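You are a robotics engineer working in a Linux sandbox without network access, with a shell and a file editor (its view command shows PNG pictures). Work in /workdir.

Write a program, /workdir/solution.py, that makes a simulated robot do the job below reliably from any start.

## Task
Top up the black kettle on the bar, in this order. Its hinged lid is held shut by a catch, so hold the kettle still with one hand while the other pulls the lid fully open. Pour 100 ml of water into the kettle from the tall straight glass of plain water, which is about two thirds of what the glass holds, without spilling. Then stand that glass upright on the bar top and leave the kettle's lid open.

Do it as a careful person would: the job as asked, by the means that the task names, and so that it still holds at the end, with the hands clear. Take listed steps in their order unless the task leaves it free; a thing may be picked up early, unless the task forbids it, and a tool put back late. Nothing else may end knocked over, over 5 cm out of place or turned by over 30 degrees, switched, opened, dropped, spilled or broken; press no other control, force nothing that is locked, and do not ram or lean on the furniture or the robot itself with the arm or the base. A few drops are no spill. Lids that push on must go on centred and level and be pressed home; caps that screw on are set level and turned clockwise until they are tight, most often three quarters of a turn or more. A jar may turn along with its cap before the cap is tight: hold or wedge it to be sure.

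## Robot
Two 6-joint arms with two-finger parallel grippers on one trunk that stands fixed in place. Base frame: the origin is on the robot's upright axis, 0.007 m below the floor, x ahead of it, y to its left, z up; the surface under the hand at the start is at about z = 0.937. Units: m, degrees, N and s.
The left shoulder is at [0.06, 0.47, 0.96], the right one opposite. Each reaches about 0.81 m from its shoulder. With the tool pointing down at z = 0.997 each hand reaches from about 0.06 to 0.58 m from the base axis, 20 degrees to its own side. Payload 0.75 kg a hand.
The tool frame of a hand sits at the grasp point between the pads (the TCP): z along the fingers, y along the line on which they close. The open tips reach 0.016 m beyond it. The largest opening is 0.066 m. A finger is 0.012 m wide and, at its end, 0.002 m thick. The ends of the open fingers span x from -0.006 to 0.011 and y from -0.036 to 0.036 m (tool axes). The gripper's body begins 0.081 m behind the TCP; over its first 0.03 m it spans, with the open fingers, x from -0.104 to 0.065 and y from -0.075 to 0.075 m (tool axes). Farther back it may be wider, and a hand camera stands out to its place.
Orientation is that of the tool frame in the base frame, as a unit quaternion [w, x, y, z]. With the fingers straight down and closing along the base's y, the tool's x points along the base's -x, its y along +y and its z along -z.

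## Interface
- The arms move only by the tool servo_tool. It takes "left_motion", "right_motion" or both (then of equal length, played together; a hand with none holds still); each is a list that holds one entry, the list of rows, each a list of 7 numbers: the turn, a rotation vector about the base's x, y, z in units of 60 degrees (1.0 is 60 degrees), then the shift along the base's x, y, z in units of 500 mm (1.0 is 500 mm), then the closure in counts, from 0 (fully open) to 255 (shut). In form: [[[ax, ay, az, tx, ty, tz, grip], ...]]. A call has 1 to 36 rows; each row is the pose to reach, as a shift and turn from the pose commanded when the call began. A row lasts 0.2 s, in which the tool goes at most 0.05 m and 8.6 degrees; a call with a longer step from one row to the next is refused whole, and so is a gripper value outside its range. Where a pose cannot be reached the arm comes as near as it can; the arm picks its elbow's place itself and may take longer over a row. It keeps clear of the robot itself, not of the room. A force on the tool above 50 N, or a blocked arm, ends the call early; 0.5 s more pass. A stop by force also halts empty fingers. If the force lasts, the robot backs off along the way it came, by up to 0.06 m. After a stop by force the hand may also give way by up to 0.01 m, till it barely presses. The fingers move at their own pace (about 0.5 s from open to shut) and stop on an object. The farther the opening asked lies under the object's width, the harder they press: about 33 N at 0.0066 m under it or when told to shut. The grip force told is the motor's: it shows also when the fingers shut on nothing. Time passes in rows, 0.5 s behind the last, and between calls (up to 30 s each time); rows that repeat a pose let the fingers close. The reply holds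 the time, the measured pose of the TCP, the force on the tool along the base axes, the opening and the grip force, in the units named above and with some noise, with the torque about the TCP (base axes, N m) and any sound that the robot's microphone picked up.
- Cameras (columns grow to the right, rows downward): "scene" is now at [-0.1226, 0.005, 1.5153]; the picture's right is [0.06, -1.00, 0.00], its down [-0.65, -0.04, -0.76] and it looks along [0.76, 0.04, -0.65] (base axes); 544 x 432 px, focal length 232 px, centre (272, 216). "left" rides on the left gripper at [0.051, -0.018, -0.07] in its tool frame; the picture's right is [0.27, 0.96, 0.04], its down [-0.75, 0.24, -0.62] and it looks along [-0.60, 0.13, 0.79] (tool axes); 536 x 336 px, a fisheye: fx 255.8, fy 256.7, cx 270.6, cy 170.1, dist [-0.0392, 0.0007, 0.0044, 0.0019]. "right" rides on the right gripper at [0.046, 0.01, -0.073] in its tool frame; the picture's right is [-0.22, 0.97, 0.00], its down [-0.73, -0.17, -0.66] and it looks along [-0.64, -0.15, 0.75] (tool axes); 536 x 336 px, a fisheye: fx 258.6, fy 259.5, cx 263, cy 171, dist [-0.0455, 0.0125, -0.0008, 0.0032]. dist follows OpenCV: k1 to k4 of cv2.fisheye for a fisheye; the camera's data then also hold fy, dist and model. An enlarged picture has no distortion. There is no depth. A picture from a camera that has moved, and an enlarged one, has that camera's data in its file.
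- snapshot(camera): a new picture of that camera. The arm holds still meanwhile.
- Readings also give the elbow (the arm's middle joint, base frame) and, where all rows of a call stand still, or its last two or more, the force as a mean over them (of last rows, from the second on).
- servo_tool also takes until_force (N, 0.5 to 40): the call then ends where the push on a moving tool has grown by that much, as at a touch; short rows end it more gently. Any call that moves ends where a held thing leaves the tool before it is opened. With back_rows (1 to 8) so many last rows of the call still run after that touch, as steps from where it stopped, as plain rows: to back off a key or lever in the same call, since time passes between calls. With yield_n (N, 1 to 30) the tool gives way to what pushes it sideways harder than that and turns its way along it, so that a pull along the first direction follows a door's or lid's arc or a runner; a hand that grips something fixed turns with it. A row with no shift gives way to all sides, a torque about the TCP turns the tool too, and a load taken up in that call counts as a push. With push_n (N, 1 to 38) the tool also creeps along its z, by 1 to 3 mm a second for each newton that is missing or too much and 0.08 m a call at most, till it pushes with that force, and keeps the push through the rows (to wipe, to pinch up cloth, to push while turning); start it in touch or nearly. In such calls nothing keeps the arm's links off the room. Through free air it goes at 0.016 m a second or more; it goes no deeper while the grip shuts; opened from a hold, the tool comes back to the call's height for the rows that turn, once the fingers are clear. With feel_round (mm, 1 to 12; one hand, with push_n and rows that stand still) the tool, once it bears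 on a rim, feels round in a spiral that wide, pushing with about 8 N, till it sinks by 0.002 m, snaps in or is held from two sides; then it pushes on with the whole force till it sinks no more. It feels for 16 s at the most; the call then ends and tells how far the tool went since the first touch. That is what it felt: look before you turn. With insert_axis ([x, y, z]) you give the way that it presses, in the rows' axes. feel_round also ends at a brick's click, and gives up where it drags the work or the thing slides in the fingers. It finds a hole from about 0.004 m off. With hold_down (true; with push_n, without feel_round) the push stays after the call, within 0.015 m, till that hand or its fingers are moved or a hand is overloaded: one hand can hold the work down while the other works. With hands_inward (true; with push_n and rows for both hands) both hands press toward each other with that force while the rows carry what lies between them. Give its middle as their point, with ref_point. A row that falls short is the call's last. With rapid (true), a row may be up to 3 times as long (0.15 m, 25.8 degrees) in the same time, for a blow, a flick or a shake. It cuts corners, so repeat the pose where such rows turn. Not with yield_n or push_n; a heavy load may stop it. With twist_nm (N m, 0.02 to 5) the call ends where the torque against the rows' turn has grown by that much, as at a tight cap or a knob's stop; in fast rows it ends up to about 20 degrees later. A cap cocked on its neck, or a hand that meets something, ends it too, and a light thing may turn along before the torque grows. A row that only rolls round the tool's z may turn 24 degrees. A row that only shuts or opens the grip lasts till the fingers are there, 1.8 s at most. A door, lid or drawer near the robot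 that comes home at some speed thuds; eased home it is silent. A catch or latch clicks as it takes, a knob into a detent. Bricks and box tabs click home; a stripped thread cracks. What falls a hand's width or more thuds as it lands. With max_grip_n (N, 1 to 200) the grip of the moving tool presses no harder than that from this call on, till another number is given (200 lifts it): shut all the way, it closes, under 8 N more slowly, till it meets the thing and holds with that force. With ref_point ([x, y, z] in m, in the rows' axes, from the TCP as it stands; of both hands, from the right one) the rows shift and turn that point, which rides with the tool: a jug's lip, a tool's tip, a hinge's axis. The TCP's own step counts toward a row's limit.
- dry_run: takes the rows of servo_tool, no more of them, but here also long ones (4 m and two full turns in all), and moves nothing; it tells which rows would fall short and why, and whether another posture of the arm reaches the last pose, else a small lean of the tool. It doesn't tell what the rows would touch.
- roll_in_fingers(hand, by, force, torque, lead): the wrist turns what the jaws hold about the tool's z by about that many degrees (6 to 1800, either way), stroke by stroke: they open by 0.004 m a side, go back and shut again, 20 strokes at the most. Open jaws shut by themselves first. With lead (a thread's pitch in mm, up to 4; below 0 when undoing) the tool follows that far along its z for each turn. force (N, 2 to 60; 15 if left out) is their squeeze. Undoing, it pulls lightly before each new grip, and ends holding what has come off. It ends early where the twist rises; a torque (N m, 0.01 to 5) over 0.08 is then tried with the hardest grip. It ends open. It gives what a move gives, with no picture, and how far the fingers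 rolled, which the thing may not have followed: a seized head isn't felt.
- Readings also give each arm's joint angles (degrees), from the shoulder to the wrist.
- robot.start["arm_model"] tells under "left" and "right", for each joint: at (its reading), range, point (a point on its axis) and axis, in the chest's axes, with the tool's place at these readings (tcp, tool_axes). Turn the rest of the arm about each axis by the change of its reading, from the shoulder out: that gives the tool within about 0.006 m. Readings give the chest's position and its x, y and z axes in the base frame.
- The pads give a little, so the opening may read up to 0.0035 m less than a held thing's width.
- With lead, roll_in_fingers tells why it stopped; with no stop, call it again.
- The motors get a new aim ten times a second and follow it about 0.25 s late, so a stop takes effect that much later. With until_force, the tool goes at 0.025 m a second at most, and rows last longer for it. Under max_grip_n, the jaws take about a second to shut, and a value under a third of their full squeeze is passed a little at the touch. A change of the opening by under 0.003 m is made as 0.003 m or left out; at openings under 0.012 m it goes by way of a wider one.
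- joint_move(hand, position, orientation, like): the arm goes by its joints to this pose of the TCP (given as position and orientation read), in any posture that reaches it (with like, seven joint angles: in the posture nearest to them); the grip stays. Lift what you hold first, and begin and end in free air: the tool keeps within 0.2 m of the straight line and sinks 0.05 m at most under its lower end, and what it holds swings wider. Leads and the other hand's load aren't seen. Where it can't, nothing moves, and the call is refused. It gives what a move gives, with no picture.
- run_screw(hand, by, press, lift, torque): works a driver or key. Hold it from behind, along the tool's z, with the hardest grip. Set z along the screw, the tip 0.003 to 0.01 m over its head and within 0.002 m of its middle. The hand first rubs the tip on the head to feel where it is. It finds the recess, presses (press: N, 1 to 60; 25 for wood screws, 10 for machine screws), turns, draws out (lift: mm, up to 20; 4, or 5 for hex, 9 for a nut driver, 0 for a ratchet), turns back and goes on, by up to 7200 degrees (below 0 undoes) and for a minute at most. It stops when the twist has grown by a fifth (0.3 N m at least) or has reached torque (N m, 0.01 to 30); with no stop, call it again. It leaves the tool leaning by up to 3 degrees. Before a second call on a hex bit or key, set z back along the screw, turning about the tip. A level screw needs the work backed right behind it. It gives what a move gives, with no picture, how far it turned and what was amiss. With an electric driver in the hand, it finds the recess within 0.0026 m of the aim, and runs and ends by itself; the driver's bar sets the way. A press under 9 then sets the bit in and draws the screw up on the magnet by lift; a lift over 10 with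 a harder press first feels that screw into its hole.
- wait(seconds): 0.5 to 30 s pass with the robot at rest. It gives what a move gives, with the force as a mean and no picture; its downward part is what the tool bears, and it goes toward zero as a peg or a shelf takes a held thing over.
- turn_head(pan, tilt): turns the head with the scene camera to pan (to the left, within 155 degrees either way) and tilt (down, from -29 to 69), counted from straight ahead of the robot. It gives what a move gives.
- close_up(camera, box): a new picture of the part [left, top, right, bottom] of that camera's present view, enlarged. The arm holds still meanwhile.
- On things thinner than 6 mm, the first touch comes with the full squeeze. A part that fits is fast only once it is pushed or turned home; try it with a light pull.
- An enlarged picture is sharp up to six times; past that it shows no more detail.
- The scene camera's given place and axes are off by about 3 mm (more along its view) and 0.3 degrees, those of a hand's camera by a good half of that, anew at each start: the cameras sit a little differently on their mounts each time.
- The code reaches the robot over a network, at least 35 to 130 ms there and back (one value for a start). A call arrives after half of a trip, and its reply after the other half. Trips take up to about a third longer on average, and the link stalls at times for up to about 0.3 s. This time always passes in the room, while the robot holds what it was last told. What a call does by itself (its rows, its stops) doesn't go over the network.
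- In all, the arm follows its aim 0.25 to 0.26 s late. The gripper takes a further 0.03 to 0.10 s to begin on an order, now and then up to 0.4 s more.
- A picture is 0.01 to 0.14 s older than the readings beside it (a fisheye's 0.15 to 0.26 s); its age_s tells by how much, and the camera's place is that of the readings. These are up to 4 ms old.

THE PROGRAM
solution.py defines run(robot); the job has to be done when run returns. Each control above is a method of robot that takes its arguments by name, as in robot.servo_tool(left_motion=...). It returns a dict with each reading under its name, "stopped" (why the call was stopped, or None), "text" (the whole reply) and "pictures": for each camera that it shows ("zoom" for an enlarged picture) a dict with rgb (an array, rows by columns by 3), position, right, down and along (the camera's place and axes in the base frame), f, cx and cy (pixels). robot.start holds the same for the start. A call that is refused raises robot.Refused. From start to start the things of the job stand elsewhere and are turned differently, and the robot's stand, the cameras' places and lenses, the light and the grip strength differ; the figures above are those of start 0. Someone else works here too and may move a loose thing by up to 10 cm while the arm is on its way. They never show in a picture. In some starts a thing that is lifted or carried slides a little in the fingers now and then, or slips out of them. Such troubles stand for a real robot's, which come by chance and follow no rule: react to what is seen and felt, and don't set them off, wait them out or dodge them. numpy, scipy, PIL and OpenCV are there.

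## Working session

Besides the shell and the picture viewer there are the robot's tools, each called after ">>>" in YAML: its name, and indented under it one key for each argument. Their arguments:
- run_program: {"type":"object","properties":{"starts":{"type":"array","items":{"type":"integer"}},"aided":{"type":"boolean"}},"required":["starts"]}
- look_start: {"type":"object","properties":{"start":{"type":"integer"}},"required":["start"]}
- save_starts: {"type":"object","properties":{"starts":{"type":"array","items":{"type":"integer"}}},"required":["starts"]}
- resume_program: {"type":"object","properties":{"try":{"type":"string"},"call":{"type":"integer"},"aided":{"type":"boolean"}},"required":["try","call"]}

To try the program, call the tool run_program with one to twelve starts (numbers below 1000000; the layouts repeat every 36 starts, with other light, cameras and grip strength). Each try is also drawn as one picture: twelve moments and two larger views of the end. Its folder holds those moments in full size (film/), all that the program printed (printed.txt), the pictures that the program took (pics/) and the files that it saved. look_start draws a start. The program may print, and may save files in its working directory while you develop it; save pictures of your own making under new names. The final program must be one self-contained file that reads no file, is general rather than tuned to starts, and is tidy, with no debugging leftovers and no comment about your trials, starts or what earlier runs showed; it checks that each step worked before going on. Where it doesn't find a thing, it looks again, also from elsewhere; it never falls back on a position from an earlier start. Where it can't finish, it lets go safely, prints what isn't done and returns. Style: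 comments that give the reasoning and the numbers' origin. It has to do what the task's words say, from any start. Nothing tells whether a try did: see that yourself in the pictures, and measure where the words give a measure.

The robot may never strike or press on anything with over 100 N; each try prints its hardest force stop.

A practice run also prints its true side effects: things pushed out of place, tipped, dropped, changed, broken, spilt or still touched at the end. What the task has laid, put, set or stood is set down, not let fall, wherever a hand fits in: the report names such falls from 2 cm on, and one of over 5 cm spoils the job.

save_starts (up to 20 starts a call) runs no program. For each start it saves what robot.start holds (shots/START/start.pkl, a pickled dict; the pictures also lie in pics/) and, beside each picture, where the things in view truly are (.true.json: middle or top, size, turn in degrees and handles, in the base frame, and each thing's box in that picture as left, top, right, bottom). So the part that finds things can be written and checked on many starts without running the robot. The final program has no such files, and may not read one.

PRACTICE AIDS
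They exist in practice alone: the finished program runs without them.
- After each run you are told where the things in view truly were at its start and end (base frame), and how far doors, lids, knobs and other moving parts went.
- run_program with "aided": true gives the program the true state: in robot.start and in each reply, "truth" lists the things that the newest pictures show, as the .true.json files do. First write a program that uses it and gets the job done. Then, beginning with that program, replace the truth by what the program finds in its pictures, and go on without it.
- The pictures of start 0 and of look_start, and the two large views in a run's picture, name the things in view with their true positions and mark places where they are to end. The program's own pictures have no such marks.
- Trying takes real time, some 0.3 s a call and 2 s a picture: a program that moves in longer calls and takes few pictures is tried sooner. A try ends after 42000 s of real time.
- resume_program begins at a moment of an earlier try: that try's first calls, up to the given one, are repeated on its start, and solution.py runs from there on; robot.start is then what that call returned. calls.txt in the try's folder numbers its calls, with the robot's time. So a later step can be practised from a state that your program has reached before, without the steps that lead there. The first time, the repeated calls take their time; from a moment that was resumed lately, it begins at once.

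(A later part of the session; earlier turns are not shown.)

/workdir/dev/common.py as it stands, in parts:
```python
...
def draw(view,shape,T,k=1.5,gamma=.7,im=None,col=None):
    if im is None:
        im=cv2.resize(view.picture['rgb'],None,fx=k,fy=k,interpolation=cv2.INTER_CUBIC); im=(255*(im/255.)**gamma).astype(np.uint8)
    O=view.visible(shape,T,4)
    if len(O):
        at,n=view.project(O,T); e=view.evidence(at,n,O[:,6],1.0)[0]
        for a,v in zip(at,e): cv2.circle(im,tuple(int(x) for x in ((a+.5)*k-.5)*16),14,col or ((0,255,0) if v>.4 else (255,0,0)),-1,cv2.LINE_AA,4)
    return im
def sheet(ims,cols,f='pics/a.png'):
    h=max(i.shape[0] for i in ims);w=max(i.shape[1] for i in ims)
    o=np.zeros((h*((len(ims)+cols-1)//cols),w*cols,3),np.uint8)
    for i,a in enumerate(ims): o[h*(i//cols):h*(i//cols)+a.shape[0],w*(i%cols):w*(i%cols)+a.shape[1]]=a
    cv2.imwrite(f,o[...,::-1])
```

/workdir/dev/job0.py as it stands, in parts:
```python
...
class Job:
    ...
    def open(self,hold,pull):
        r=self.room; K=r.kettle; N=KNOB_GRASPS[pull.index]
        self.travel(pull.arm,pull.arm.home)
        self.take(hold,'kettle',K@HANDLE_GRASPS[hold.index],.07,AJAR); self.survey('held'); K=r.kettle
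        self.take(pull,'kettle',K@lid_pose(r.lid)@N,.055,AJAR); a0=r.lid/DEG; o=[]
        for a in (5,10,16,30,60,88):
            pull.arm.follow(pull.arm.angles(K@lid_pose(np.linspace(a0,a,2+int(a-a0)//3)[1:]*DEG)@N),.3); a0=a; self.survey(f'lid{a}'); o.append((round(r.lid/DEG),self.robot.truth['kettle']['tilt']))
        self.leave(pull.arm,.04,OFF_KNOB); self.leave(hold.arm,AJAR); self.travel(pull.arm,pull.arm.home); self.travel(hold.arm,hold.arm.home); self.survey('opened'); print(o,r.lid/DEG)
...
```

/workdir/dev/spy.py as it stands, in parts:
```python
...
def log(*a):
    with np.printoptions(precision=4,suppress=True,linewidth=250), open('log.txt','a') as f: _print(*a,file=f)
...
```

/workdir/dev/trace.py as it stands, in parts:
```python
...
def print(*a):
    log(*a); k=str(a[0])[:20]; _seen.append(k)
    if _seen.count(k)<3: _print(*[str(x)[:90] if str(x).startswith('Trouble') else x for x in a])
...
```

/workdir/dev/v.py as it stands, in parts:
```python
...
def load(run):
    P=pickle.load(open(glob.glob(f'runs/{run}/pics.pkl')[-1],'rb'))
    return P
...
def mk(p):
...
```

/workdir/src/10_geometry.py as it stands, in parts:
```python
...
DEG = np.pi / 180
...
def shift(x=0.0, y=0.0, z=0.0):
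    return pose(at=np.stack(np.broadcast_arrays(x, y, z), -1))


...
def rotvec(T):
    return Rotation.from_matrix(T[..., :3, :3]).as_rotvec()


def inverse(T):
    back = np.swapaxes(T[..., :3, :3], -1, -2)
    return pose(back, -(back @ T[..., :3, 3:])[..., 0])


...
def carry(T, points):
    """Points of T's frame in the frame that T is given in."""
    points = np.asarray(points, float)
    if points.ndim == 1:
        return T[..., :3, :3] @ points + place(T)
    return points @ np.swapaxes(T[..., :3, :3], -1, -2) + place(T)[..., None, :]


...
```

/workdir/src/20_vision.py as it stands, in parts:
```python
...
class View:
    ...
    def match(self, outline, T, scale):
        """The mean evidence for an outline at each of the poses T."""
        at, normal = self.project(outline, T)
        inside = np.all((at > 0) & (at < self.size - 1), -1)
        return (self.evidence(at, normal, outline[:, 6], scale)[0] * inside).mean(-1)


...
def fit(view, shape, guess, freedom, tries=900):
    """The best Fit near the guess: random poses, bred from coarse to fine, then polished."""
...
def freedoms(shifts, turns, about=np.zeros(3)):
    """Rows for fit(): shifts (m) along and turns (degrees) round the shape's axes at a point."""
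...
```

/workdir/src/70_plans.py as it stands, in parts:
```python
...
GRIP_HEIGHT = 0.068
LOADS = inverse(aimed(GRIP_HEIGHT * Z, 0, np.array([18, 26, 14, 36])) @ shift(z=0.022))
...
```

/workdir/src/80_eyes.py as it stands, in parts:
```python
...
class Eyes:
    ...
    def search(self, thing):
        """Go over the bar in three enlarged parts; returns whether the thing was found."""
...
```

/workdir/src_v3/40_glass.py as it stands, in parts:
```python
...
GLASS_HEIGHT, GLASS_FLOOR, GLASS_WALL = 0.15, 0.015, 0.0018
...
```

```bash
cd /workdir && cat src/90_job.py; cat dev/trace.py dev/s.sh dev/t.sh
```

```text
# ---------------------------------------------------------------- the job
WANTED = 100  # ml
NEAR_ENOUGH = 5  # ml, what the level can be read to; twice as much is worth taking the glass again
ML_PER_M = 2640  # the glass's inner section, of radius 29 mm
DRY_TILT = 55 * DEG  # nothing runs out yet
BACK = (shift(z=-0.1),)


def tilt_for(level):
    """The tilt that leaves this level in the glass: 76 degrees for 50 mm, and 3.4 mm a degree."""
    return (76 + (0.0504 - level) / 0.0034) * DEG


class Job:
    """Looks at the bar, does the next step that is due, clears the hands, and looks again. So
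    each step is checked by the next look, and what went wrong is due once more."""

    def __init__(self, robot):
        self.robot, self.room, readings = robot, Room(), dict(robot.start)
        self.arms = left, right = [Arm(robot, readings, side) for side in SHOULDER]
        left.other, right.other = right, left
        self.eyes = Eyes(robot, self.room, self.arms)
        self.engaged = []  # for each hand at a thing: its arm, its opening and its steps back
        self.first_level = None  # of the water, when the glass was first lifted
        self.kettle_handled = False  # since it was last surveyed

    @property
    def poured(self):
        return ML_PER_M * (self.first_level - self.room.level) if self.first_level else 0.0

    def work(self):
        patience = 40  # a job takes 3 to 10 steps; when it runs out, the hands still get clear
        while patience > -10:
            try:
                if self.room.bar is None:
                    self.eyes.find_bar()
                self.clear_hands()
                self.survey()
                if patience <= 0 or not self.advance():
                    break
                patience -= 1
            except (Trouble, self.robot.Refused) as trouble:
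                print(f"Trouble: {trouble}")
                patience -= 3
        self.report()

    def advance(self):
        """Do the next step; returns False where none is left."""
        room, arms = self.room, self.arms
        if room.lid < FULLY_OPEN:
            plan = plan_opening(room, arms, 0.45)
            if plan:
                self.open_lid(*plan)
            elif ways(room, "kettle", arms, *HANDLE_GRASPS[room.lid]):
                self.move_kettle(plan_move(room, arms, lambda there: plan_opening(there, arms, 0.7)))
            else:
                self.move_kettle(plan_spin(room, arms), OFF_KNOB)
        elif self.poured < WANTED - 2 * NEAR_ENOUGH:
            way, liftable = plan_filling(room, arms, 0.35) or (None, False)
            if liftable:
                self.fill(way)
            elif way:
                self.lead(way, "glass", BACK)
            else:
                self.move_kettle(plan_move(room, arms, lambda there: plan_filling(there, arms, 0.65)))
        else:
            astray = room.astray(room.kettle)
            way = astray > 0.55 and plan_move(
                room, arms, lambda there: room.astray(there.kettle) < min(0.85, astray - 0.15))
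            if not way and astray < 0.9:
                return False
            self.move_kettle(way)
        return True

    def report(self):
        room = self.room
        undone = [text for text, done in (
            ("the lid is not open", room.lid == FULLY_OPEN),
            (f"{self.poured:.0f} ml are poured, not {WANTED}", abs(self.poured - WANTED) < 15),
            ("the glass is not seen to stand on the bar", room.glass is not None and not room.carried),
            ("the kettle is not in its place", room.kettle is not None and room.astray(room.kettle) < 1),
        ) if not done]
        print(f"Not done: {'; '.join(undone)}." if undone else f"Done: about {self.poured:.0f} ml poured.")

    def survey(self):
        room, before = self.room, self.room.kettle
        self.locate("kettle")
        if before is None:
            room.kettle_home = room.kettle
        elif not self.kettle_handled and norm(place(room.kettle) - place(before)) > 0.015:
            room.kettle_home = room.kettle @ inverse(before) @ room.kettle_home  # someone moved it
        self.kettle_handled = False
        self.locate("glass")

    def locate(self, thing):
        """Look where the thing was, then all over the bar, then from either side with the hands."""
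        room, eyes, last = self.room, self.eyes, getattr(self.room, thing)
        if last is not None and (eyes.share_shown(eyes.scene, thing, last) <= IN_VIEW and thing == "glass"
                                 or eyes.shows_at(thing, last)):
            return
        if thing == "glass":
            room.glass = None
        if eyes.search(thing):
            return
        for arm in self.arms:
            self.travel(arm, arm.angles(lookout(room, arm)))
            found = eyes.search_from(arm, thing)
            self.travel(arm, arm.rest)
            if found:
                return
        raise Trouble(f"the {thing} is not to be seen")

    def travel(self, arm, goal):
        """Go to these joint angles past all things, with a held glass no more than 42 degrees over."""
        still = arm.other.balls(arm.other.q)

        def clearance(q):
            balls = arm.balls(q)
            spare = np.minimum(self.room.clearance(balls), apart(balls, still))
            if arm.load is None:
                return spare
            upright = (tool_pose(arm.side, q) @ arm.load)[:, 2, 2] > np.cos(42 * DEG)
            borne = burden(q) < max(arm.strength, burden(arm.q), burden(goal)) + 0.03
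            return np.where(upright & borne, spare, -1)

        if not arm.aim_known:
            arm.jump(arm.aim)
        arm.follow(route(arm, goal, clearance), 1.0 if arm.load is None else 0.5)

    def take(self, way, thing, steps_back):
        """Come in with two looks on the way, and shut the fingers on the thing."""
        arm, (opening, width) = way.arm, (WIDE, GLASS_GAP) if thing == "glass" else (AJAR, 0.019)

        def aimed_poses():
            if not self.eyes.aim_at(arm, thing):
                if thing == "glass":
                    self.room.glass = None
                raise Trouble(f"the {arm.side} hand does not see the {thing} where it was")
            return getattr(self.room, thing) @ way.poses

        self.travel(arm, way.q[0])
        self.eyes.check_kettle()
        arm.glide_to(aimed_poses()[1])
        self.engaged.append((arm, opening, steps_back))
        _, near, _, grasp = aimed_poses()[:4]
        self.kettle_handled |= thing == "kettle"
        arm.grip(opening)
        within = np.array([0.002, 0.002, 0.002] if steps_back is OFF_KNOB else [0.004, 0.001, 0.004])
        arm.settle(near @ shift(z=0.01), within * [1, 1, 2])
        arm.glide_to(grasp, 0.3)
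        arm.settle(grasp, within)
        arm.grip(0)
        if abs(arm.gap - width) > 0.008:
            raise Trouble(f"the {arm.side} fingers shut to {1000 * arm.gap:.0f} mm at the {thing}")

    def clear_hands(self):
        """Set down what is carried, let go, the hand that came last first, and draw back."""
        while self.engaged:
            arm, opening, steps_back = self.engaged[-1]
            if arm.load is not None and arm.gap > GLASS_GAP / 2:
                try:
                    self.set_down(arm, place(self.room.glass))
                except Trouble:  # even a stalled arm can still go down
                    self.set_down(arm, place(arm.tool @ arm.load))
            arm.load, self.room.carried = None, False
            self.engaged.pop()
            arm.grip(opening)
            for T in arm.tool @ steps_back:
                arm.glide_to(T, 0.3)
        for arm in self.arms:
            if arm.closure:
                arm.grip(WIDE)
            if sweep(arm.q - arm.rest) > 0.04:
                self.travel(arm, arm.rest)

    def move_kettle(self, way, steps_back=BACK):
        """Slide the kettle along a way. Where there is none, more room may give one."""
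        if way:
            return self.lead(way, "kettle", steps_back)
        between = norm(place(self.room.glass) - place(self.room.kettle))
        way = between < 0.4 and plan_draw(self.room, self.arms, between + 0.12)
        if not way:
            raise Trouble("the hands cannot bring the kettle to where it is needed")
        return self.lead(way, "glass", BACK)

    def lead(self, way, thing, steps_back):
        """Slide a thing over the bar along a way, as long as it follows the hand to 20 degrees.
        The hand bears down a little: 4 N upward tip the kettle, and if it drops back by 2
        degrees its lid falls shut."""
        self.take(way, thing, steps_back)
        room, arm, start = self.room, way.arm, getattr(self.room, thing)
        hold = inverse(start) @ arm.tool
        tools = start @ shift(z=-0.003) @ way.poses[3:-2] @ inverse(way.poses[3]) @ hold
        for pair in zip(tools, tools[1:]):
            in_tool = inverse(arm.tool) @ getattr(room, thing)
            arm.glide_through(pair, 0.15 if thing == "glass" else 0.3)
            setattr(room, thing, standing(arm.tool @ in_tool, start[2, 3]))
            if thing == "kettle":
                self.eyes.follow_kettle(arm)
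                if abs(rotvec(room.kettle @ hold @ inverse(arm.tool))[2]) > 20 * DEG:
                    break
        else:
            arm.settle(tools[-1], np.array([0.02, 0.005, 0.005]))
        arm.glide_to(shift(z=tools[-1, 2, 3] - arm.tool[2, 3]) @ arm.tool, 0.1)

    def open_lid(self, hold, pull):
        """Swing the lid to its stop, and ease back till the wrist no longer leans on it."""
        self.take(hold, "kettle", BACK)
        self.take(pull, "kettle", OFF_KNOB)
        angle = self.free_catch(hold.arm, pull.arm)
        self.room.lid = FULLY_OPEN  # so the hands go round it, till the next look tells
        for end in OVERPULL - np.array([0, 3, 6]) * DEG:
            swing = lid_pose(np.linspace(angle, end, 2 + int(abs(end - angle) / (2 * DEG)))[1:])
            pull.arm.glide_through([pull.arm.tool, *self.room.kettle @ swing @ pull.poses[3]], 0.3)
            angle = end
            if not pull.arm.wound_up:
                break

    def free_catch(self, holder, opener):
        """A stiff catch holds more than the kettle weighs, and a pull on the lid's arc would tip
        the kettle. So the hands strain against each other, more and more till the knob comes
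        up: the knob up, forward and over, the handle back and down. Returns the lid's angle."""
        easy, shut, starts = holder.aim, opener.tool, (holder.read_angles(), opener.read_angles())
        back, hinge = self.room.kettle[:3, :2].T
        for force in range(6, 37, 3):
            holder.strain(starts[0], force * (0.4 * back - 0.3 * Z))
            opener.strain(starts[1], force * (Z - 0.4 * back), 0.15 * force * hinge)
            risen = opener.tool[2, 3] - shut[2, 3]
            if risen > min(0.0004 * force, 0.01):  # more than pads and kettle give
                holder.ease_to(easy)
                return risen / norm(KNOB - HINGE)
        opener.ease_to(opener.read_angles())
        holder.ease_to(easy)
        raise Trouble("the lid's catch does not give")

    def fill(self, way):
        room, arm = self.room, way.arm
        self.take(way, "glass", BACK)
        heading, grasp = turn(Z, bearing(way.poses[3][:3, 2])), arm.tool
        arm.load, room.glass, room.carried = inverse(way.poses[3]) @ heading, room.glass @ heading, True
        arm.glide_to(shift(z=0.025) @ grasp, 0.2)
        if arm.stalled:
            arm.strength = 0.95 * burden(arm.q)
            arm.glide_to(shift(z=-0.003) @ grasp, 0.1)
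            arm.load = None
            raise Trouble(f"the {arm.side} arm cannot lift the glass this far out")
        arm.glide_to(LIFT @ grasp, 0.2)
        self.eyes.check_load(arm)
        poses, costs, styles = pour_styles(arm.load)
        for pour in ways(room, "kettle", [arm], poses, costs, laden=5):
            self.travel(arm, pour.q[0])
            return self.pour(arm, styles[pour.index])
        raise Trouble("the glass cannot be tipped over the kettle as it sits in the hand")

    def pour(self, arm, style):
        """Pour about half, read the level, and pour the rest at the tilt that this has taught."""
        def tip(end, step):
            start = np.arccos((arm.tool @ arm.load)[2, 2])
            tilts = np.linspace(start, end, 2 + int(abs(end - start) / step))[1:]
            tools = self.room.kettle @ tipped(*style, tilts) @ inverse(arm.load)
            arm.follow(arm.angles(tools), 0.5)
            arm.settle(tools[-1], 0.006)

        # The level is known from the standing glass, so it tells how deep the glass hangs.
        self.first_level = self.first_level or self.room.level
        arm.load = arm.load @ shift(z=self.eyes.gauge(arm) - self.room.level)
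        extra = 0.0
        for aim in (55, WANTED, WANTED, WANTED):
            if self.poured < aim - NEAR_ENOUGH:
                self.eyes.check_kettle()
                level = self.first_level - aim / ML_PER_M
                tilt = min(tilt_for(level) + extra, MOST_TILT)
                try:
                    tip(DRY_TILT, 3 * DEG)
                    self.eyes.check_load(arm)
                    tip(tilt, 1 * DEG)
                    self.room.level = level
                    arm.wait(4)  # till the stream has dried up
                finally:
                    tip(LEAST_TILT, 3 * DEG)
                self.room.level = self.eyes.gauge(arm)
                extra = tilt - tilt_for(self.room.level)

    def set_down(self, arm, around):
        """Stand the glass at this place of the bar, or else as near to it as there is room."""
        room, (x, y) = self.room, grid(*[np.arange(-5, 6) * 0.03] * 2)
        for spot in shift(around[0] + x, around[1] + y, room.glass[2, 3])[np.argsort(np.hypot(x, y))]:
            there = room.but(glass=spot @ pose(room.glass[:3, :3]))
            clear = room.clearance(glass_balls(LIFT @ spot)) > 0.012 and from_edge(room, spot).min() > 0.05
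            found = clear and glass_ways(there, arm, arm.load)
            if found:
                break
        else:
            raise Trouble("there is no room to stand the glass")
        self.travel(arm, found[0].q[-1])
        with suppress(Trouble):
            self.eyes.check_load(arm)
        room.glass = there.glass @ turn(Z, bearing(found[0].poses[3][:3, 2]))
        tool = room.glass @ inverse(arm.load)
        # The arm is soft, a third of a newton a millimetre, so it can feel its way down.
        steps = [arm.tool, *shift(z=np.arange(0.018, room.bar[2, 3] - tool[2, 3] - 0.02, -0.007)) @ tool]
        for pair in zip(steps, steps[1:]):
            arm.glide_through(pair, 0.12)
            if arm.propped:
                return
        raise Trouble("the glass does not come to stand")


def run(robot):
    Job(robot).work()
import time as _t, traceback as _tb
PICS=[]; S=None; J=None; OUT=[]
def _wrap(owner,name,after=None,before=None):
    f=owner[name] if isinstance(owner,dict) else getattr(owner,name)
    def g(*a,**k):
        if before: before(*a,**k)
        r=f(*a,**k)
        if after: after(r,*a,**k)
        return r
    owner.__setitem__(name,g) if isinstance(owner,dict) else setattr(owner,name,g)
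_last=[]
_wrap(globals(),'fit',lambda r,v,sh,g,fr,*a:_last.append((r,v,g,fr)))
def _d(D): return fm(np.r_[place(D)*1e3,bearing(D[:3,0])/DEG],0)
def _err(thing):
    r=J.room
    if thing=='kettle' and 'kettle' in S.truth and r.kettle is not None: return fm(np.r_[(place(r.kettle)-place(S.K()))*1e3,bearing((inverse(S.K())@r.kettle)[:3,0])/DEG],0)+f" lid {r.lid/DEG:.0f}/{S.truth['kettle lid']['now']} tilt {S.truth['kettle']['tilt']}"
    if thing=='glass' and r.glass is not None: return (fm((place(r.glass)-place(S.G()))*1e3,0) if 'tall glass' in S.truth else '')+f' level {r.level*1e3:.1f}'
    return _d(r.kettle)+f' lid {r.lid/DEG:.0f}' if thing=='kettle' and r.kettle is not None else ''
def _keep(tag,n,text,**k):
    if not _last: return log(tag,'no look')
    f,v,g,fr=max(_last[-n:],key=lambda x:x[0].support); r=J.room; pic=dict(v.picture); pic['rgb']=cv2.imencode('.png',pic['rgb'])[1]
    log(f'P{len(PICS)}',tag,[round(x[0].mark,2) for x in _last[-n:]],round(f.support),text)
    PICS.append(dict(tag=tag,pic=pic,fit=tuple(f),guess=g,freedom=fr,room=dict(vars(r)),truth=dict(S.truth),tools=[a.tool for a in J.arms],gaps=[a.gap for a in J.arms],balls=[a.balls(a.q) for a in J.arms],**k)); _last.clear()
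_wrap(Eyes,'recognise',lambda r,e,v,th,g:_keep('rec '+th,1,f'{r} '+_err(th)))
_wrap(Eyes,'guesses',lambda r,e,v,th:_keep('guess '+th,8,''),lambda *a:_last.clear())
_wrap(Eyes,'aim_at',lambda r,e,a,th:_keep('aim '+th,2,f'{r} {a.side} {fm(a.offsets[:6]/DEG)} {fm(a.offsets[6:]*1e3)} '+(_err(th) if th=='glass' else ''),side=a.side))
def _guard(name,fn):
    f=getattr(Eyes,name)
    def g(*a):
        _last.clear(); r=None
        try: r=f(*a); return r
        finally: fn(r,*a)
    setattr(Eyes,name,g)
_guard('check_kettle',lambda r,e:_keep('check',1,_err('kettle')))
_guard('follow_kettle',lambda r,e,a:_keep('follow',1,_err('kettle'),side=a.side))
def _g(r,e,a):
    f,v,g,fr=_last[-5]; D=inverse(g)@a.tool@a.load; _last[:]=[(x[0]._replace(support=float(np.allclose(x[0].pose,a.tool@a.load))),*x[1:]) for x in _last]; G=a.tool@a.load; t=S.truth.get('tall glass',{})
    _keep('gauge',5,f"slip {fm((carry(D,GRIP_HEIGHT*Z)-GRIP_HEIGHT*Z)*1e3)} {fm(rotvec(D)/DEG)} tilt {np.arccos(min(1,G[2,2]))/DEG:.1f}/{t.get('tilt')} "+(fm((carry(G,.075*Z)-t['centre'])*1e3,0) if t else '')+f' burden {burden(a.q):.2f}',side=a.side)
_guard('check_load',_g)
_hl=[]
def _rl(r,v,T,e):
    if J.room.carried: _hl.append(r); PICS[-1]['level']=r; log(f'LEVEL {r*1e3:.1f} expected {e*1e3:.1f}')
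_wrap(globals(),'read_level',_rl)
MOVES=[]
def _pl(r,a,aims,**k):
    if len(aims): MOVES.append((a.side,a.read_angles(),np.array(aims[-8:]),a.load is not None,a.closure,a.reading('contact_force')))
_wrap(Arm,'play',_pl)
def desc(G): return f"({bearing(G[:3,2])/DEG%360:.0f},{-np.arcsin(G[2,2])/DEG:.0f},z{G[2,3]:.2f})"
_goal=[]
def _lead(j,w,th,b):
    if w:
        D=w.poses[-3]@inverse(w.poses[3]); _goal[:]=[(th,getattr(j.room,th)@D)]; log('LEAD',th,w.arm.side,desc(w.poses[3]),round(w.merit,2),_d(D))
        OUT.append(f'{w.arm.side[0]}{bearing(D[:3,0])/DEG:.0f}' if th=='kettle' else 'G'+w.arm.side[0])
_wrap(Job,'lead',None,_lead)
def _sv(r,j):
    if _goal: th,T=_goal.pop(); log('SLID err',_d(inverse(T)@getattr(j.room,th)))
_wrap(Job,'survey',_sv)
_wrap(Job,'open_lid',None,lambda j,h,p:(OUT.append('O'),log('OPEN',h.arm.side,desc(h.poses[3]),round(h.merit,2),desc(p.poses[3]),round(p.merit,2))))
_lv=[]
import sys as _sys
def _fo(r,a,st,F,tq=None):
    if tq is not None:
        L=_sys._getframe(2).f_locals
        if S.truth and L['force']>8: S.zoom(place(a.tool),6)
        log('CATCH',L['force'],round((a.tool[2,3]-L['shut'][2,3])*1e3),round(norm(a.reading('contact_force'))),*([S.truth['kettle']['tilt'],S.truth['kettle lid']['now']] if S.truth else []))
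_wrap(Arm,'strain',_fo)
_wrap(Job,'fill',None,lambda j,w:(OUT.append('P'+w.arm.side[0]),_lv.append(j.room.level),log('FILL',w.arm.side,desc(w.poses[3]),round(w.merit,2))))
_wrap(Job,'pour',None,lambda j,a,st:log('POUR',fm(st[:2]/DEG,0),st[2]))
def _w(r,a,sec):
    if sec>=3:
        G=a.tool@a.load
        if S.truth: S.zoom(carry(G,.12*Z),4)
        log('TIPPED',round(np.arccos(G[2,2])/DEG,1),'lip',fm(carry(inverse(J.room.kettle)@G,.15*Z)*1e3,0))
_wrap(Arm,'wait',_w)

_seen=[]
def print(*a):
    log(*a); k=str(a[0])[:20]; _seen.append(k)
    if _seen.count(k)<3: _print(*[str(x)[:90] if str(x).startswith('Trouble') else x for x in a])
STOP=None
def _sw(r,a,*x):
    if _sys._getframe(2).f_code.co_name=='open_lid':
        if S.truth: S.zoom(carry(J.room.kettle,.15*Z),4)
        log('SWING',fm((a.read_angles()-a.aim)/DEG),*([S.truth['kettle lid']['now'],'tilt',S.truth['kettle']['tilt']] if S.truth else []))
_wrap(Arm,'glide_through',_sw)
_wrap(Job,'lead',lambda r,j,w,th,b:S.truth and th=='kettle' and S.zoom(carry(j.room.kettle,.15*Z),4,'led'))
class _Start:
    def __init__(s,r):
        s.r=r; s.Refused=r.Refused; st=dict(r.wait(seconds=0.5)); st['pictures']={}; tr=[]
        for c in('left','right','scene'): x=r.snapshot(camera=c); st['pictures'][c]=x['pictures'][c]; tr+=x.get('truth',[])
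        st['truth']=tr; s.start=st
    def __getattr__(s,n): return getattr(s.r,n)
def run(robot):
    global S,J
    if 'left' not in robot.start.get('pictures',{}) or 'scene' not in robot.start['pictures']: robot=_Start(robot)
    if STOP: f=Job.advance; Job.advance=lambda j:not STOP(j) and f(j)
    S=Spy(robot); J=Job(S)
    try: J.work()
    except Exception: print([l[:150] for l in _tb.format_exc().splitlines() if '^^' not in l][-7:])
    finally:
        print(*OUT,fm(np.array(_hl)*1e3+1.5),'scene',fm(np.array(_lv[:1]+[J.room.level])*1e3)); _pk.dump(PICS,open('pics.pkl','wb')); _pk.dump(MOVES,open('moves.pkl','wb'))
#!/bin/sh
# short log of a run
grep -v '^  #' runs/$1/log.txt | grep -v 'aim kettle \[0.[6-9].*True\|check \[0.[5-9]\|rec kettle \[0.[6-9]\|guess kettle\|rec glass \[0.[7-9]\|TRUTH  K' | cut -c1-${2:-110}
#!/bin/sh
# very short log
for r in "$@"; do echo "== $r"; grep 'SWING\|TRUTH led\|follow\|SLID\|Trouble\|LEVEL\|TIPPED\|CATCH' runs/$r/log.txt | awk '/CATCH/{c=$0;next} {if(c)print c;c="";print}' | sed 's/TRUTH led K \[[^]]*\] [-0-9.]* \([0-9]*\) .*/t\1/; s/P[0-9]* follow \[[^]]*\] \([-0-9]*\) \(\[[^]]*\]\).*/f\1\2/; s/SLID err /s/; s/expected/e/; s/LEVEL/L/; s/TIPPED/T/' | cut -c1-70 | tr '\n' ' '; echo; done
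```

```bash
cd /workdir && cat /tmp/a13.txt; cat dev/a14.py dev/a15.py dev/v.py dev/spy.py; ls runs | tail -22
```

```text
import re,glob,sys,numpy as np
for pat in sys.argv[1:]:
    rows=[]
    for f in sorted(glob.glob(f'runs/{pat}/log.txt')):
        cur=None
        for l in open(f):
            m=re.match(r'LEAD kettle (\w+) \((\d+),(-?\d+),z([\d.]+)\) ([-\d.]+) \[(.*)\]',l)
            if m: cur=[f[5:-8].replace('_start',':'),m[1][0],int(m[2]),int(m[3]),float(m[4]),[int(x) for x in m[6].split()],'']
            elif l.startswith('LEAD'): cur=None
            m=re.match(r'TRUTH led K \[.*?\] [-\d.]+ (\d+)',l)
            if m and cur: cur[-1]='t'+m[1]
            m=re.match(r'SLID err \[(.*)\]',l)
            if m and cur: rows.append(cur+[[int(x) for x in m[1].split()]]); cur=None
    e=np.array([r[-1][3]*np.sign(r[5][3]) for r in rows if abs(r[5][3])>40])
    print(pat,len(e),np.percentile(e,[0,10,25,50,75,90,100]).round())
    for r in rows:
        if abs(r[-1][3])>12 or r[6] not in('','t0','t1'): print('  ',*r)
exec(open('dev/v.py').read().split("if __name__")[0])
rim=lambda eye:glass_arc(eye, GLASS_HEIGHT - 0.001, LINE, inset=GLASS_WALL / 2)
sides=lambda eye:glass_sides(eye, 0.005, 0.146, LINE)
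R=[]
for f in sorted(glob.glob('runs/03[2-9]*/pics.pkl')):
    for i,p in enumerate(pickle.load(open(f,'rb'))):
        if p['tag']=='gauge':
            v,sh,r=mk(p); T=p['fit'][0]; k=p['side']=='right'; L=inverse(p['tools'][k])@T; h=carry(inverse(L),carry(LOADS[0], GRIP_HEIGHT * Z))[2]-GRIP_HEIGHT
            lv=judged(v,level_shape(p['level'],T[2,:3]),T,1.4,8).mark if 'level' in p else np.nan
            R.append((f[5:-9],i,h*1e3,p['fit'][1],judged(v,rim,T,1,5).mark,len(v.visible(rim,T,3.5)),judged(v,sides,T,1,5).mark,len(v.visible(sides,T,3.5)),lv))
A=np.array([r[2:] for r in R]); np.set_printoptions(precision=2)
m=A[:,0]<15; print(m.sum()); print(np.nanpercentile(A[m],[0,2,10,50,100],axis=0))
for r,a in zip(R,A):
    if a[0]>15 or a[2]<.45 or a[1]<.63 or a[6]<.45: print(r[:2],a)
"""v.py run idx... : draw logged pictures"""
import pickle,glob,sys,time
for f in sorted(glob.glob('src/*.py')): exec(open(f).read())
exec('def draw('+open('dev/common.py').read().split('def draw(')[1])
np.set_printoptions(linewidth=200,suppress=True,precision=1,legacy='1.25')
def load(run):
    P=pickle.load(open(glob.glob(f'runs/{run}/pics.pkl')[-1],'rb'))
    return P
class _A:
    def __init__(s,b): s.b=b; s.q=0
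    def balls(s,q): return s.b
def mk(p):
    pic=dict(p['pic']); pic['rgb']=cv2.imdecode(pic['rgb'],1); r=Room(); vars(r).update(p['room'])
    e=Eyes.__new__(Eyes); e.room=r; e.arms=[_A(b) for b in p['balls']]; th='glass' if 'glass' in p['tag'] or p['tag']=='gauge' else 'kettle'
    if pic.get('model')=='fisheye':
        i=int(np.argmin([norm(place(t)-pic['position']) for t in p['tools']])); c=e.cover(th,e.arms[i]); tool,gap=p['tools'][i],p['gaps'][i]
        def un(points,eye):
            steps=np.minimum(np.arange(0.02,0.125,0.004)[:,None],norm(points-eye)); rays=carry(inverse(tool),eye+steps[...,None]*unit(points-eye))
            return (to_fingers(rays,gap).min(0)>0.003)&(c(points,eye) if p['tag']!='gauge' else True)
    else: un=e.cover(th)
    return View(pic,un),(held_glass_shape if p['tag']=='gauge' else e.shape(th)),r
if __name__=='__main__':
    P=load(sys.argv[1]); ims=[]
    for i in sys.argv[2:]:
        p=P[int(i)]; v,sh,r=mk(p); T=p['fit'][0]; im=draw(v,sh,T,1)
        if p.get('level'): draw(v,level_shape(p['level'],T[2,:3]),T,1,im=im,col=(255,255,0))
        ims.append(im)
    sheet(ims,min(len(ims),2 if len(ims)==4 else 3))
import pickle as _pk
_print=print
def log(*a):
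    with np.printoptions(precision=4,suppress=True,linewidth=250), open('log.txt','a') as f: _print(*a,file=f)
def fm(a,k=1): return '['+' '.join(f'{x:.{k}f}' for x in np.ravel(a))+']'
class Spy:
    def __init__(s,r):
        s.r=r; s.start=r.start; s.Refused=r.Refused; s.n=0; s.truth={}; s.last={}; s.all=[]; s.note('start',{},r.start)
    def note(s,name,kw,r):
        s.last.update({k:v for k,v in r.items() if k.startswith(('left_','right_'))})
        for t in r.get('truth',[]): s.truth[t['name']]=t
        s.all.append((name,{k:v for k,v in r.items() if k!='pictures'},dict(s.truth),dict(s.last)))
        if name in('servo_tool','joint_move'):
            h=kw.get('hand') or ('left' if 'left_motion' in kw else 'right')
            x={k:v for k,v in r.items() if not k.startswith(('left_','right_','chest','head','left joints','right joints')) and 'mean' not in k and k not in('time','text','pictures','truth','stopped')}
            log(f"  #{s.n} {h[0]} t{r['time']}",fm(r[h+'_position'],3),'F',fm(r[h+'_contact_force'],0),'gap',r[h+'_finger_gap'],r[h+'_finger_force'],(r['stopped'] or '')[:90],{k:v for k,v in x.items() if k!='stops so far'} or '')
    def __getattr__(s,name):
        def f(**kw):
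            s.n+=1; r=getattr(s.r,name)(**kw); s.note(name,kw,r); return r
        return f
    def K(s):
        k=s.truth['kettle']; return shift(*k['centre'][:2],k['foot_top_z'][0])@turn(Z,k['yaw']*DEG)@shift(-0.0305)
    def G(s):
        k=s.truth['tall glass']; return shift(*k['centre'][:2],k['foot_top_z'][0])
    def zoom(s,P,z=4,tag=''):
        p=s.start['pictures']['scene'] if not hasattr(s,'_sc') or callable(s._sc) else s._sc
        u=View(p).pixels(np.array(P)); w=np.array([272,216])/z; u=np.clip(u,w,[544,432]-w)
        r=s.close_up(camera='scene',box=[int(round(x)) for x in (*(u-w),*(u+w))]); s.tell(tag); return r['pictures']['zoom']
    def tell(s,tag=''):
        if 'kettle' not in s.truth: return
        k=s.truth['kettle']; g=s.truth.get('tall glass',{})
        log('TRUTH',tag,'K',k['centre'],k['yaw'],k['tilt'],'lid',s.truth['kettle lid']['now'],'G',g.get('centre'),g.get('tilt'))
    def save(s): _pk.dump(s.all,open('log.pkl','wb'))
034_start30
035_start12
036_start12
037_start0
037_start12
037_start2
037_start30
038_start111
038_start112
038_start114
038_start115
038_start116
038_start118
038_start119
038_start121
039_start115
039_start122
039_start124
039_start125
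039_start127
039_start129
039_start133
```

```bash
cd /workdir && cat > dev/a16.py <<'E'
import re,glob,numpy as np
R=[]
for f in sorted(glob.glob('runs/03[0-9]*/log.txt')+glob.glob('runs/04*/log.txt')):
    g0=None; side=None; tot=0
    for l in open(f):
        if l.startswith('FILL'): side=l.split()[1][0]; g0=None; tot=np.zeros(3); gs=[]
        m=re.match(r'  #\d+ (\w) .* gap ([\d.]+) ([\d.]+)',l)
        if m and m[1]==side:
            g=float(m[2])
            if g0 is None and .048<g<.06 and float(m[3])>10: g0=g
            if g0: gs.append(g)
        m=re.match(r'P(\d+) gauge .* slip \[(.*?)\]',l)
        if m and g0:
            tot=tot+np.array(m[2].split(),float); R.append((f[5:-8],int(m[1]),*tot,g0*1e3,(g-g0)*1e3))
A=np.array([r[2:] for r in R]); s=A[:,2]<-12
print(len(A),s.sum(),np.percentile(A[~s,4],[0,1,10,50,90,99,100]).round(2))
seen=set()
for r in R:
    if r[4]<-12 and (r[0],r[5]) not in seen: seen.add((r[0],r[5])); print(r[:2],np.round(r[2:],1))
E
python dev/a16.py; grep -n -A14 '^FILL' runs/039_start124/log.txt | cut -c1-120 | head -60
```

```text
209 43 [-3.   -2.44 -1.7   0.    0.    0.07  1.5 ]
('037_start30', 40) [ -8.1  -1.4 -56.7  53.4   1.1]
('038_start115', 29) [ -7.4   0.3 -71.1  54.5  -2. ]
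('038_start118', 25) [-17.9   1.6 -15.3  54.9   0.2]
('038_start121', 28) [ -2.6   1.8 -56.5  54.6   0.7]
('039_start124', 58) [ 22.8   1.7 -71.6  54.7   1.2]
('039_start129', 22) [ -1.7   0.1 -27.6  55.2   0.4]
265:FILL left (315,18,z0.06) 0.89
266-  #262 l t584.9 [0.553 0.256 1.038] F [1 1 5] gap 0.066 0.0  
267-P52 check [0.66] 253 [-2 -3 -4 1] lid 82/81.7 tilt 0
268-P53 aim glass [0.72, 0.72] 105 True left [-0.3 0.1 -0.1 -0.8 -0.3 4.1] [-3.3 -3.7 -0.0] [-5 -9 -2] level 73.1
269-  #266 l t588.7 [0.589 0.218 1.026] F [-13 6 1] gap 0.066 0.0  
270-P54 aim glass [0.73, 0.74] 126 True left [-0.3 0.1 -0.1 -0.8 -0.4 4.2] [-3.5 -3.7 -0.0] [-4 -9 -2] level 73.1
271-  #269 l t591.3 [0.590 0.217 1.026] F [-12 7 1] gap 0.066 0.1  
272-  #270 l t592.3 [0.597 0.210 1.022] F [-14 6 1] gap 0.066 0.1  
273-  #271 l t594.6 [0.645 0.165 1.000] F [-16 7 0] gap 0.066 0.1  
274-  #272 l t595.6 [0.645 0.165 1.000] F [-16 7 2] gap 0.066 0.1  
275-  #273 l t596.6 [0.645 0.165 1.000] F [-15 7 2] gap 0.066 0.0  
276-  #274 l t597.7 [0.645 0.165 1.000] F [-14 8 1] gap 0.066 0.0  
277-  #275 l t598.7 [0.645 0.165 1.000] F [-15 7 2] gap 0.066 0.2  
278-  #276 l t599.9 [0.645 0.164 1.000] F [-13 6 1] gap 0.0547 32.9  
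279-  #277 l t602.7 [0.646 0.163 1.025] F [2 1 -13] gap 0.0547 33.2  
--
305:FILL left (310,18,z0.06) 0.95
306-  #305 l t666.1 [0.525 0.259 1.039] F [2 2 5] gap 0.066 0.0  
307-P62 check [0.66] 251 [-1 -3 -4 0] lid 82/81.7 tilt 0
308-P63 aim glass [0.67, 0.68] 94 True left [-0.3 0.1 -0.1 -0.8 -0.3 4.2] [-4.0 -3.1 0.6] [-5 -7 -1] level 73.1
309-  #309 l t670.0 [0.560 0.220 1.026] F [-12 6 0] gap 0.066 0.1  
310-P64 aim glass [0.7, 0.71] 120 True left [-0.3 0.1 -0.1 -0.7 -0.4 4.1] [-4.7 -3.2 1.1] [-4 -7 -1] level 73.1
311-  #312 l t672.6 [0.561 0.219 1.026] F [-12 5 1] gap 0.066 0.1  
312-  #313 l t673.6 [0.568 0.210 1.022] F [-13 6 2] gap 0.066 0.0  
313-  #314 l t674.7 [0.571 0.212 1.022] F [-15 2 1] gap 0.066 0.1  
314-  #315 l t675.7 [0.570 0.210 1.022] F [-6 4 1] gap 0.066 0.1  
315-  #316 l t677.7 [0.611 0.160 1.001] F [-14 7 2] gap 0.066 0.0  
316-  #317 l t678.8 [0.613 0.161 1.002] F [-10 3 1] gap 0.066 0.0  
317-  #318 l t679.8 [0.614 0.160 1.003] F [-6 4 4] gap 0.066 0.1  
318-  #319 l t681.0 [0.613 0.160 1.002] F [-10 4 3] gap 0.0541 33.4  
319-  #320 l t683.8 [0.614 0.161 1.030] F [2 0 -13] gap 0.0541 33.2  
```

```bash
cd /workdir && cat > dev/a16.py <<'E'
import re,glob,numpy as np
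np.set_printoptions(suppress=True)
R=[]
for f in sorted(glob.glob('runs/03[0-9]*/log.txt')+glob.glob('runs/04*/log.txt')):
    g0=None; side=None; tot=0
    for l in open(f):
        if l.startswith('FILL'): side=l.split()[1][0]; g0=None; tot=np.zeros(3); gs=[]
        m=re.match(r'  #\d+ (\w) .* gap ([\d.]+) ([\d.]+)',l)
        if m and m[1]==side:
            g=float(m[2])
            if g0 is None and .048<g<.06 and float(m[3])>10: g0=g
            if g0: gs.append(g)
        m=re.match(r'P(\d+) gauge (\[.*?\]) .*slip \[(.*?)\] \[(.*?)\]',l)
        if m and g0:
            R.append((f[5:-8],int(m[1]),m[2],*np.array(m[3].split(),float),float(m[4].split()[1]),(g-g0)*1e3)); g0=g
print(len(R))
for r in R:
    if (abs(r[-1])>.25 or abs(r[5])>3) and r[0]!='038_start115': print(*r[:3],np.round(r[3:],1))
E
python dev/a16.py; cat /tmp/a13.txt
```

```text
209
032_start12 91 [0.69, 0.72, 0.72, 0.6, 0.56] [-3.  -0.1 -0.  -1.2 -0.7]
032_start12 94 [0.75, 0.74, 0.74, 0.55, 0.58] [-5.5 -0.1 -0.  -0.4 -1. ]
032_start2 65 [0.71, 0.73, 0.72, 0.56, 0.53] [-0.1  0.2 -0.  -0.3 -0.3]
032_start2 69 [0.73, 0.78, 0.78, 0.63, 0.62] [ 1.  -0.3  3.9  1.2  0. ]
032_start30 36 [0.71, 0.72, 0.73, 0.63, 0.56] [-3.9  0.3 -0.  -0.1 -0.8]
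032_start30 39 [0.65, 0.7, 0.7, 0.52, 0.57] [ 0.1  0.  -5.2 -0.3  0. ]
032_start30 42 [0.72, 0.71, 0.72, 0.58, 0.56] [-2.8  0.1 -0.   0.5 -0.6]
037_start0 35 [0.68, 0.68, 0.68, 0.6, 0.5] [ 0.1 -0.1 -0.   0.3 -0.3]
037_start12 34 [0.76, 0.78, 0.78, 0.66, 0.59] [-5.5  0.1 -0.  -0.1 -1. ]
037_start2 51 [0.69, 0.7, 0.69, 0.57, 0.5] [-0.   0.1 -0.   0.1 -0.3]
037_start30 40 [0.46, 0.51, 0.5, 0.48, 0.71] [ -8.1  -1.4 -56.7   7.5   1.1]
037_start30 50 [0.68, 0.72, 0.64, 0.68, 0.56] [-6.   0.3 -0.1 -2.8 -1.1]
038_start112 43 [0.72, 0.74, 0.73, 0.7, 0.66] [ 1.   0.4 -0.  -1.  -0.3]
038_start116 26 [0.57, 0.59, 0.58, 0.47, 0.55] [-1.2  0.2 -0.   0.4 -0.5]
038_start116 29 [0.67, 0.67, 0.67, 0.58, 0.48] [-6.2  0.1 -0.  -0.7 -1.3]
038_start118 25 [0.55, 0.56, 0.72, 0.44, 0.62] [ -7.    0.9 -14.6  -8.7   0. ]
038_start118 33 [0.71, 0.71, 0.72, 0.55, 0.58] [-4.3  2.  -0.  -1.6 -1.3]
038_start118 39 [0.78, 0.82, 0.6, 0.52, 0.55] [-5.   0.   0.4 -0.8 -1. ]
038_start121 28 [0.56, 0.53, 0.51, 0.73, 0.7] [ -2.6   1.8 -56.5  -0.6   0.7]
038_start121 29 [0.68, 0.7, 0.69, 0.69, 0.47] [-2.6 -0.2 -0.  -0.8 -1.1]
038_start121 35 [0.55, 0.58, 0.6, 0.71, 0.57] [ -0.2   1.3 -29.9  -0.3   0.3]
038_start121 43 [0.81, 0.81, 0.83, 0.67, 0.63] [-1.8  0.  -0.  -0.2 -0.3]
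038_start121 46 [0.83, 0.83, 0.85, 0.59, 0.64] [-9.8 -0.1 -0.  -0.1 -1.7]
038_start121 48 [0.89, 0.85, 0.84, 0.66, 0.67] [-1.   0.  -0.   1.9 -0.4]
039_start122 29 [0.78, 0.77, 0.75, 0.67, 0.62] [ 0.3  0.2 -0.   0.5 -0.4]
039_start122 34 [0.8, 0.81, 0.79, 0.6, 0.61] [-2.1  0.1 -0.  -0.6 -0.3]
039_start122 36 [0.67, 0.78, 0.64, 0.6, 0.62] [-6.1  0.3 -0.7 -1.2 -1. ]
039_start124 56 [0.57, 0.57, 0.59, 0.46, 0.56] [-5.  -0.3 -0.  -0.6  1.5]
039_start124 58 [0.36, 0.39, 0.35, 0.39, 0.6] [ 27.6   0.2 -71.6 -24.4  -0.3]
039_start124 59 [0.48, 0.72, 0.7, 0.75, 0.68] [ 4.8 -1.3 -2.7 -8.3 -0.3]
039_start124 69 [0.79, 0.75, 0.67, 0.63, 0.6] [-1.6  0.1 -0.  -0.5 -0.4]
039_start124 72 [0.74, 0.72, 0.65, 0.61, 0.57] [-1.5 -1.  -0.1  2.2 -0.7]
039_start127 35 [0.81, 0.82, 0.52, 0.58, 0.56] [-8.9 -0.2 -0.  -0.  -1.7]
039_start127 38 [0.76, 0.83, 0.79, 0.58, 0.6] [-1.1 -0.  -4.1  1.5 -0.2]
039_start127 39 [0.84, 0.76, 0.75, 0.62, 0.52] [-2.2 -0.  -0.2  4.  -0.6]
039_start129 22 [0.56, 0.57, 0.64, 0.64, 0.56] [ -1.7   0.1 -27.6   0.5   0.4]
039_start129 30 [0.68, 0.68, 0.69, 0.61, 0.55] [-3.9  0.2 -0.  -0.1 -1. ]
039_start129 36 [0.66, 0.69, 0.67, 0.56, 0.58] [-3.3 -1.2 -0.  -0.7 -0.8]
039_start129 37 [0.7, 0.71, 0.7, 0.49, 0.55] [-6.   0.8 -0.1  2.7 -1.2]
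```

```bash
cd /workdir && cat > dev/a17.py <<'E'
exec(open('dev/v.py').read().split("if __name__")[0])
ims=[]
for run,i in (('039_start124',56),('039_start124',58),('038_start115',29),('037_start30',40),('038_start121',28),('039_start129',22)):
    p=load(run)[i]; v,sh,r=mk(p); k=p['side']=='right'
    g=p['guess']; fr=p['freedom']
    # undo the hypothesis' drop
    import re
    l=[x for x in open(f'runs/{run}/log.txt') if x.startswith(f'P{i} ')][0]; mk_=np.array(eval(re.search(r'\[.*?\]',l)[0])); j=np.argmax(mk_-[0,.04,.06,.06,.1])
    guess=g@shift(z=[0,0,.01,.035,.06][j]); pinch=carry(LOADS[0],GRIP_HEIGHT*Z); most=GLASS_HEIGHT-carry(inverse(guess)@p['tools'][k],pinch)[2]
    print(run,i,j,round(most,3))
    for drop,slide,swing in ((.035,.01,5),(.055,.01,5),(.06,.01,5),(.072,.005,5),(.072,.005,10)):
        freedom=freedoms([0.0015*min(swing,5),.001,slide],[swing/8,swing,0],(GLASS_HEIGHT-most+drop)*Z)
        f=fit(v,held_glass_shape,guess@shift(z=-drop),freedom); D=inverse(guess)@f.pose
        print('   ',drop,swing,round(f.mark,2),round(f.support),(carry(D,(GLASS_HEIGHT-most+drop)*Z)-(GLASS_HEIGHT-most+drop)*Z)*1e3,rotvec(D)/DEG)
    if i in(56,58): ims.append(draw(v,sh,f.pose,1))
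sheet(ims,2)
E
python dev/a17.py
```

```text
039_start124 56 0 0.082
    0.035 5 0.46 39 [ -4.6  -0.4 -34.4] [ 0.3 -1.6 -0. ]
    0.055 5 0.47 42 [ -4.9  -0.4 -51.4] [ 0.5 -2.5  0. ]
    0.06 5 0.56 62 [ -2.6  -0.3 -73.7] [-0.6  4.6 -0. ]
    0.072 5 0.55 59 [ -4.1   0.5 -74.9] [-0.8 -2.   0. ]
    0.072 10 0.57 66 [ -2.6   0.1 -74.8] [-1.3  3.3 -0. ]
039_start124 58 4 0.081
    0.035 5 0.39 31 [ 14.5   0.8 -49.8] [-0.1  4.2 -0. ]
    0.055 5 0.48 49 [  3.6  -0.3 -70.9] [  0.3 -14.8  -0. ]
    0.06 5 0.6 68 [  2.3   0.6 -77.1] [ -0.3 -24.4  -0. ]
    0.072 5 0.5 52 [ -1.5   0.  -73. ] [ -0.1 -12.7   0. ]
    0.072 10 0.79 84 [ -2.5   0.8 -79.8] [ -1.2 -27.2  -0. ]
038_start115 29 4 0.082
    0.035 5 0.33 15 [  6.8  -1.5 -47.4] [-0.2  4.1  0. ]
    0.055 5 0.38 22 [  0.1  -0.7 -59.5] [-0.4 -5.9 -0. ]
    0.06 5 0.65 68 [-13.9  -0.8 -70.9] [ -0.8 -10.9   0. ]
    0.072 5 0.65 68 [-16.2  -0.6 -71.2] [ -0.8 -11.    0. ]
    0.072 10 0.67 70 [-17.2  -0.  -72.8] [ -1.6 -12.5   0. ]
037_start30 40 4 0.082
    0.035 5 0.48 39 [ -1.8   1.2 -38.7] [-0.6  4.5 -0. ]
    0.055 5 0.68 65 [ -2.9  -0.2 -58. ] [-0.5  8.1 -0. ]
    0.06 5 0.71 74 [ -0.2  -0.7 -57.2] [-0.6  7.5 -0. ]
    0.072 5 0.68 66 [ -0.7  -0.1 -58.4] [-0.5  7.9 -0. ]
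    0.072 10 0.68 67 [ -0.6   0.  -58.4] [-0.6  8.1 -0. ]
038_start121 28 3 0.082
    0.035 5 0.73 96 [ -3.    1.2 -56.5] [ 1.  -0.6 -0. ]
    0.055 5 0.74 98 [ -3.2   0.8 -56.7] [ 1.  -0.8  0. ]
    0.06 5 0.7 89 [ -3.1   0.7 -58.3] [ 0.3 -3.4  0. ]
    0.072 5 0.65 81 [ -2.3   0.1 -57.7] [ 0.1 -3.6 -0. ]
    0.072 10 0.7 90 [ -3.9   0.7 -59. ] [ 0.2 -4.2  0. ]
039_start129 22 2 0.057
    0.035 5 0.56 70 [ -0.9  -0.3 -21.2] [0.7 0.5 0. ]
    0.055 5 0.5 47 [ -0.5  -0.1 -49.6] [ 1.  -0.1  0. ]
    0.06 5 0.47 37 [ -0.3   0.2 -62.1] [ 0.8 -0.1  0. ]
    0.072 5 0.54 39 [ -2.6   0.5 -77.5] [ 1.4 -5.4  0. ]
    0.072 10 0.67 42 [ -3.9   0.  -76. ] [ 3.  -8.1  0. ]
```

View /workdir/pics/a.png

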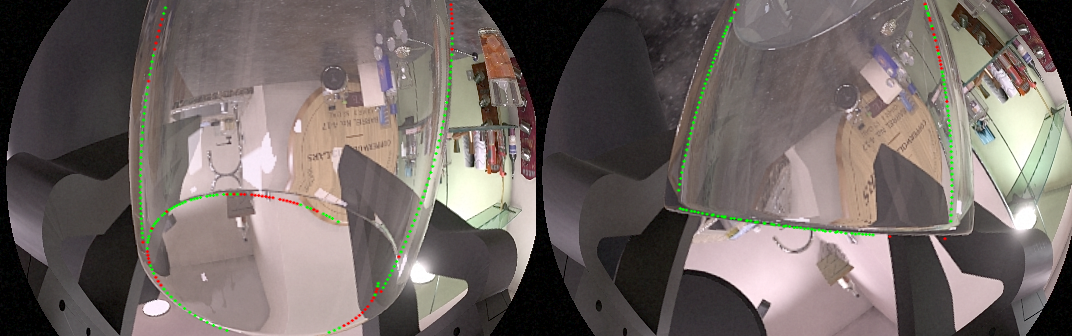

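```bash
cd /workdir && cat > dev/a17.py <<'E'
exec(open('dev/v.py').read().split("if __name__")[0])
ims=[]
for run,i,j in (('039_start124',56,0),('039_start124',58,4),('038_start115',29,4),('037_start30',40,4)):
    p=load(run)[i]; v,sh,r=mk(p); k=p['side']=='right'
    g=p['guess']; fr=p['freedom']
    guess=g@shift(z=[0,0,.01,.035,.06][j]); pinch=carry(LOADS[0],GRIP_HEIGHT*Z); most=GLASS_HEIGHT-carry(inverse(guess)@p['tools'][k],pinch)[2]
    print(run,i,j,round(most,3))
    for drop,slide,x,y,rx,swing,tries in ((.065,.01,.0075,.001,.6,5,3000),(.07,.008,.012,.001,1,8,900),(.07,.008,.012,.001,1,8,3000),(.07,.008,.012,.002,3,8,6000)):
        freedom=freedoms([x,y,slide],[rx,swing,0],(GLASS_HEIGHT-most+drop)*Z); t=time.time()
        f=fit(v,held_glass_shape,guess@shift(z=-drop),freedom,tries); D=inverse(guess)@f.pose
        print('   ',drop,swing,round(f.mark,2),round(f.support),(carry(D,(GLASS_HEIGHT-most+drop)*Z)-(GLASS_HEIGHT-most+drop)*Z)*1e3,rotvec(D)/DEG,round(time.time()-t,1))
    if i in(56,58): ims.append(draw(v,sh,f.pose,1))
sheet(ims,2)
E
python dev/a17.py; cat /tmp/a13.txt
```

```text
039_start124 56 0 0.082
    0.065 5 0.56 62 [ -2.2  -0.3 -73.8] [-0.6  4.5 -0. ] 0.3
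    0.07 8 0.57 63 [ -5.   -1.  -77.2] [ 0.3 -1.1 -0. ] 0.1
    0.07 8 0.58 63 [ -5.1  -0.9 -77. ] [ 0.2 -1.8  0. ] 0.3
    0.07 8 0.7 88 [ -5.7  -0.8 -78.6] [-5.2  2.2 -0. ] 0.6
039_start124 58 4 0.081
    0.065 5 0.5 52 [  0.1   0.  -72.8] [ -0.1 -12.7  -0. ] 0.3
    0.07 8 0.5 54 [ -1.8   0.2 -72.4] [  1.3 -15.5  -0. ] 0.1
    0.07 8 0.51 54 [ -2.1   0.3 -72.7] [  1.  -15.8   0. ] 0.3
    0.07 8 0.51 55 [ -0.5  -0.6 -70.9] [  2.3 -14.8  -0. ] 0.5
038_start115 29 4 0.082
    0.065 5 0.65 68 [-14.9  -0.7 -71. ] [ -0.8 -10.9  -0. ] 0.3
    0.07 8 0.64 68 [-15.9  -0.6 -71.1] [ -0.9 -11.   -0. ] 0.1
    0.07 8 0.74 82 [-18.6   0.9 -74.1] [ -1.3 -12.6   0. ] 0.3
    0.07 8 0.47 40 [ -1.9  -1.6 -67.3] [ -6.7 -16.    0. ] 0.5
037_start30 40 4 0.082
    0.065 5 0.69 68 [ -2.4  -0.4 -61.1] [-0.2  3.8 -0. ] 0.3
    0.07 8 0.68 65 [ -0.8  -0.  -58.2] [-0.6  8.2 -0. ] 0.1
    0.07 8 0.68 65 [ -0.8  -0.  -58.2] [-0.6  8.2 -0. ] 0.3
    0.07 8 0.69 66 [ -0.8   0.  -58.2] [-0.7  8.2 -0. ] 0.5
```

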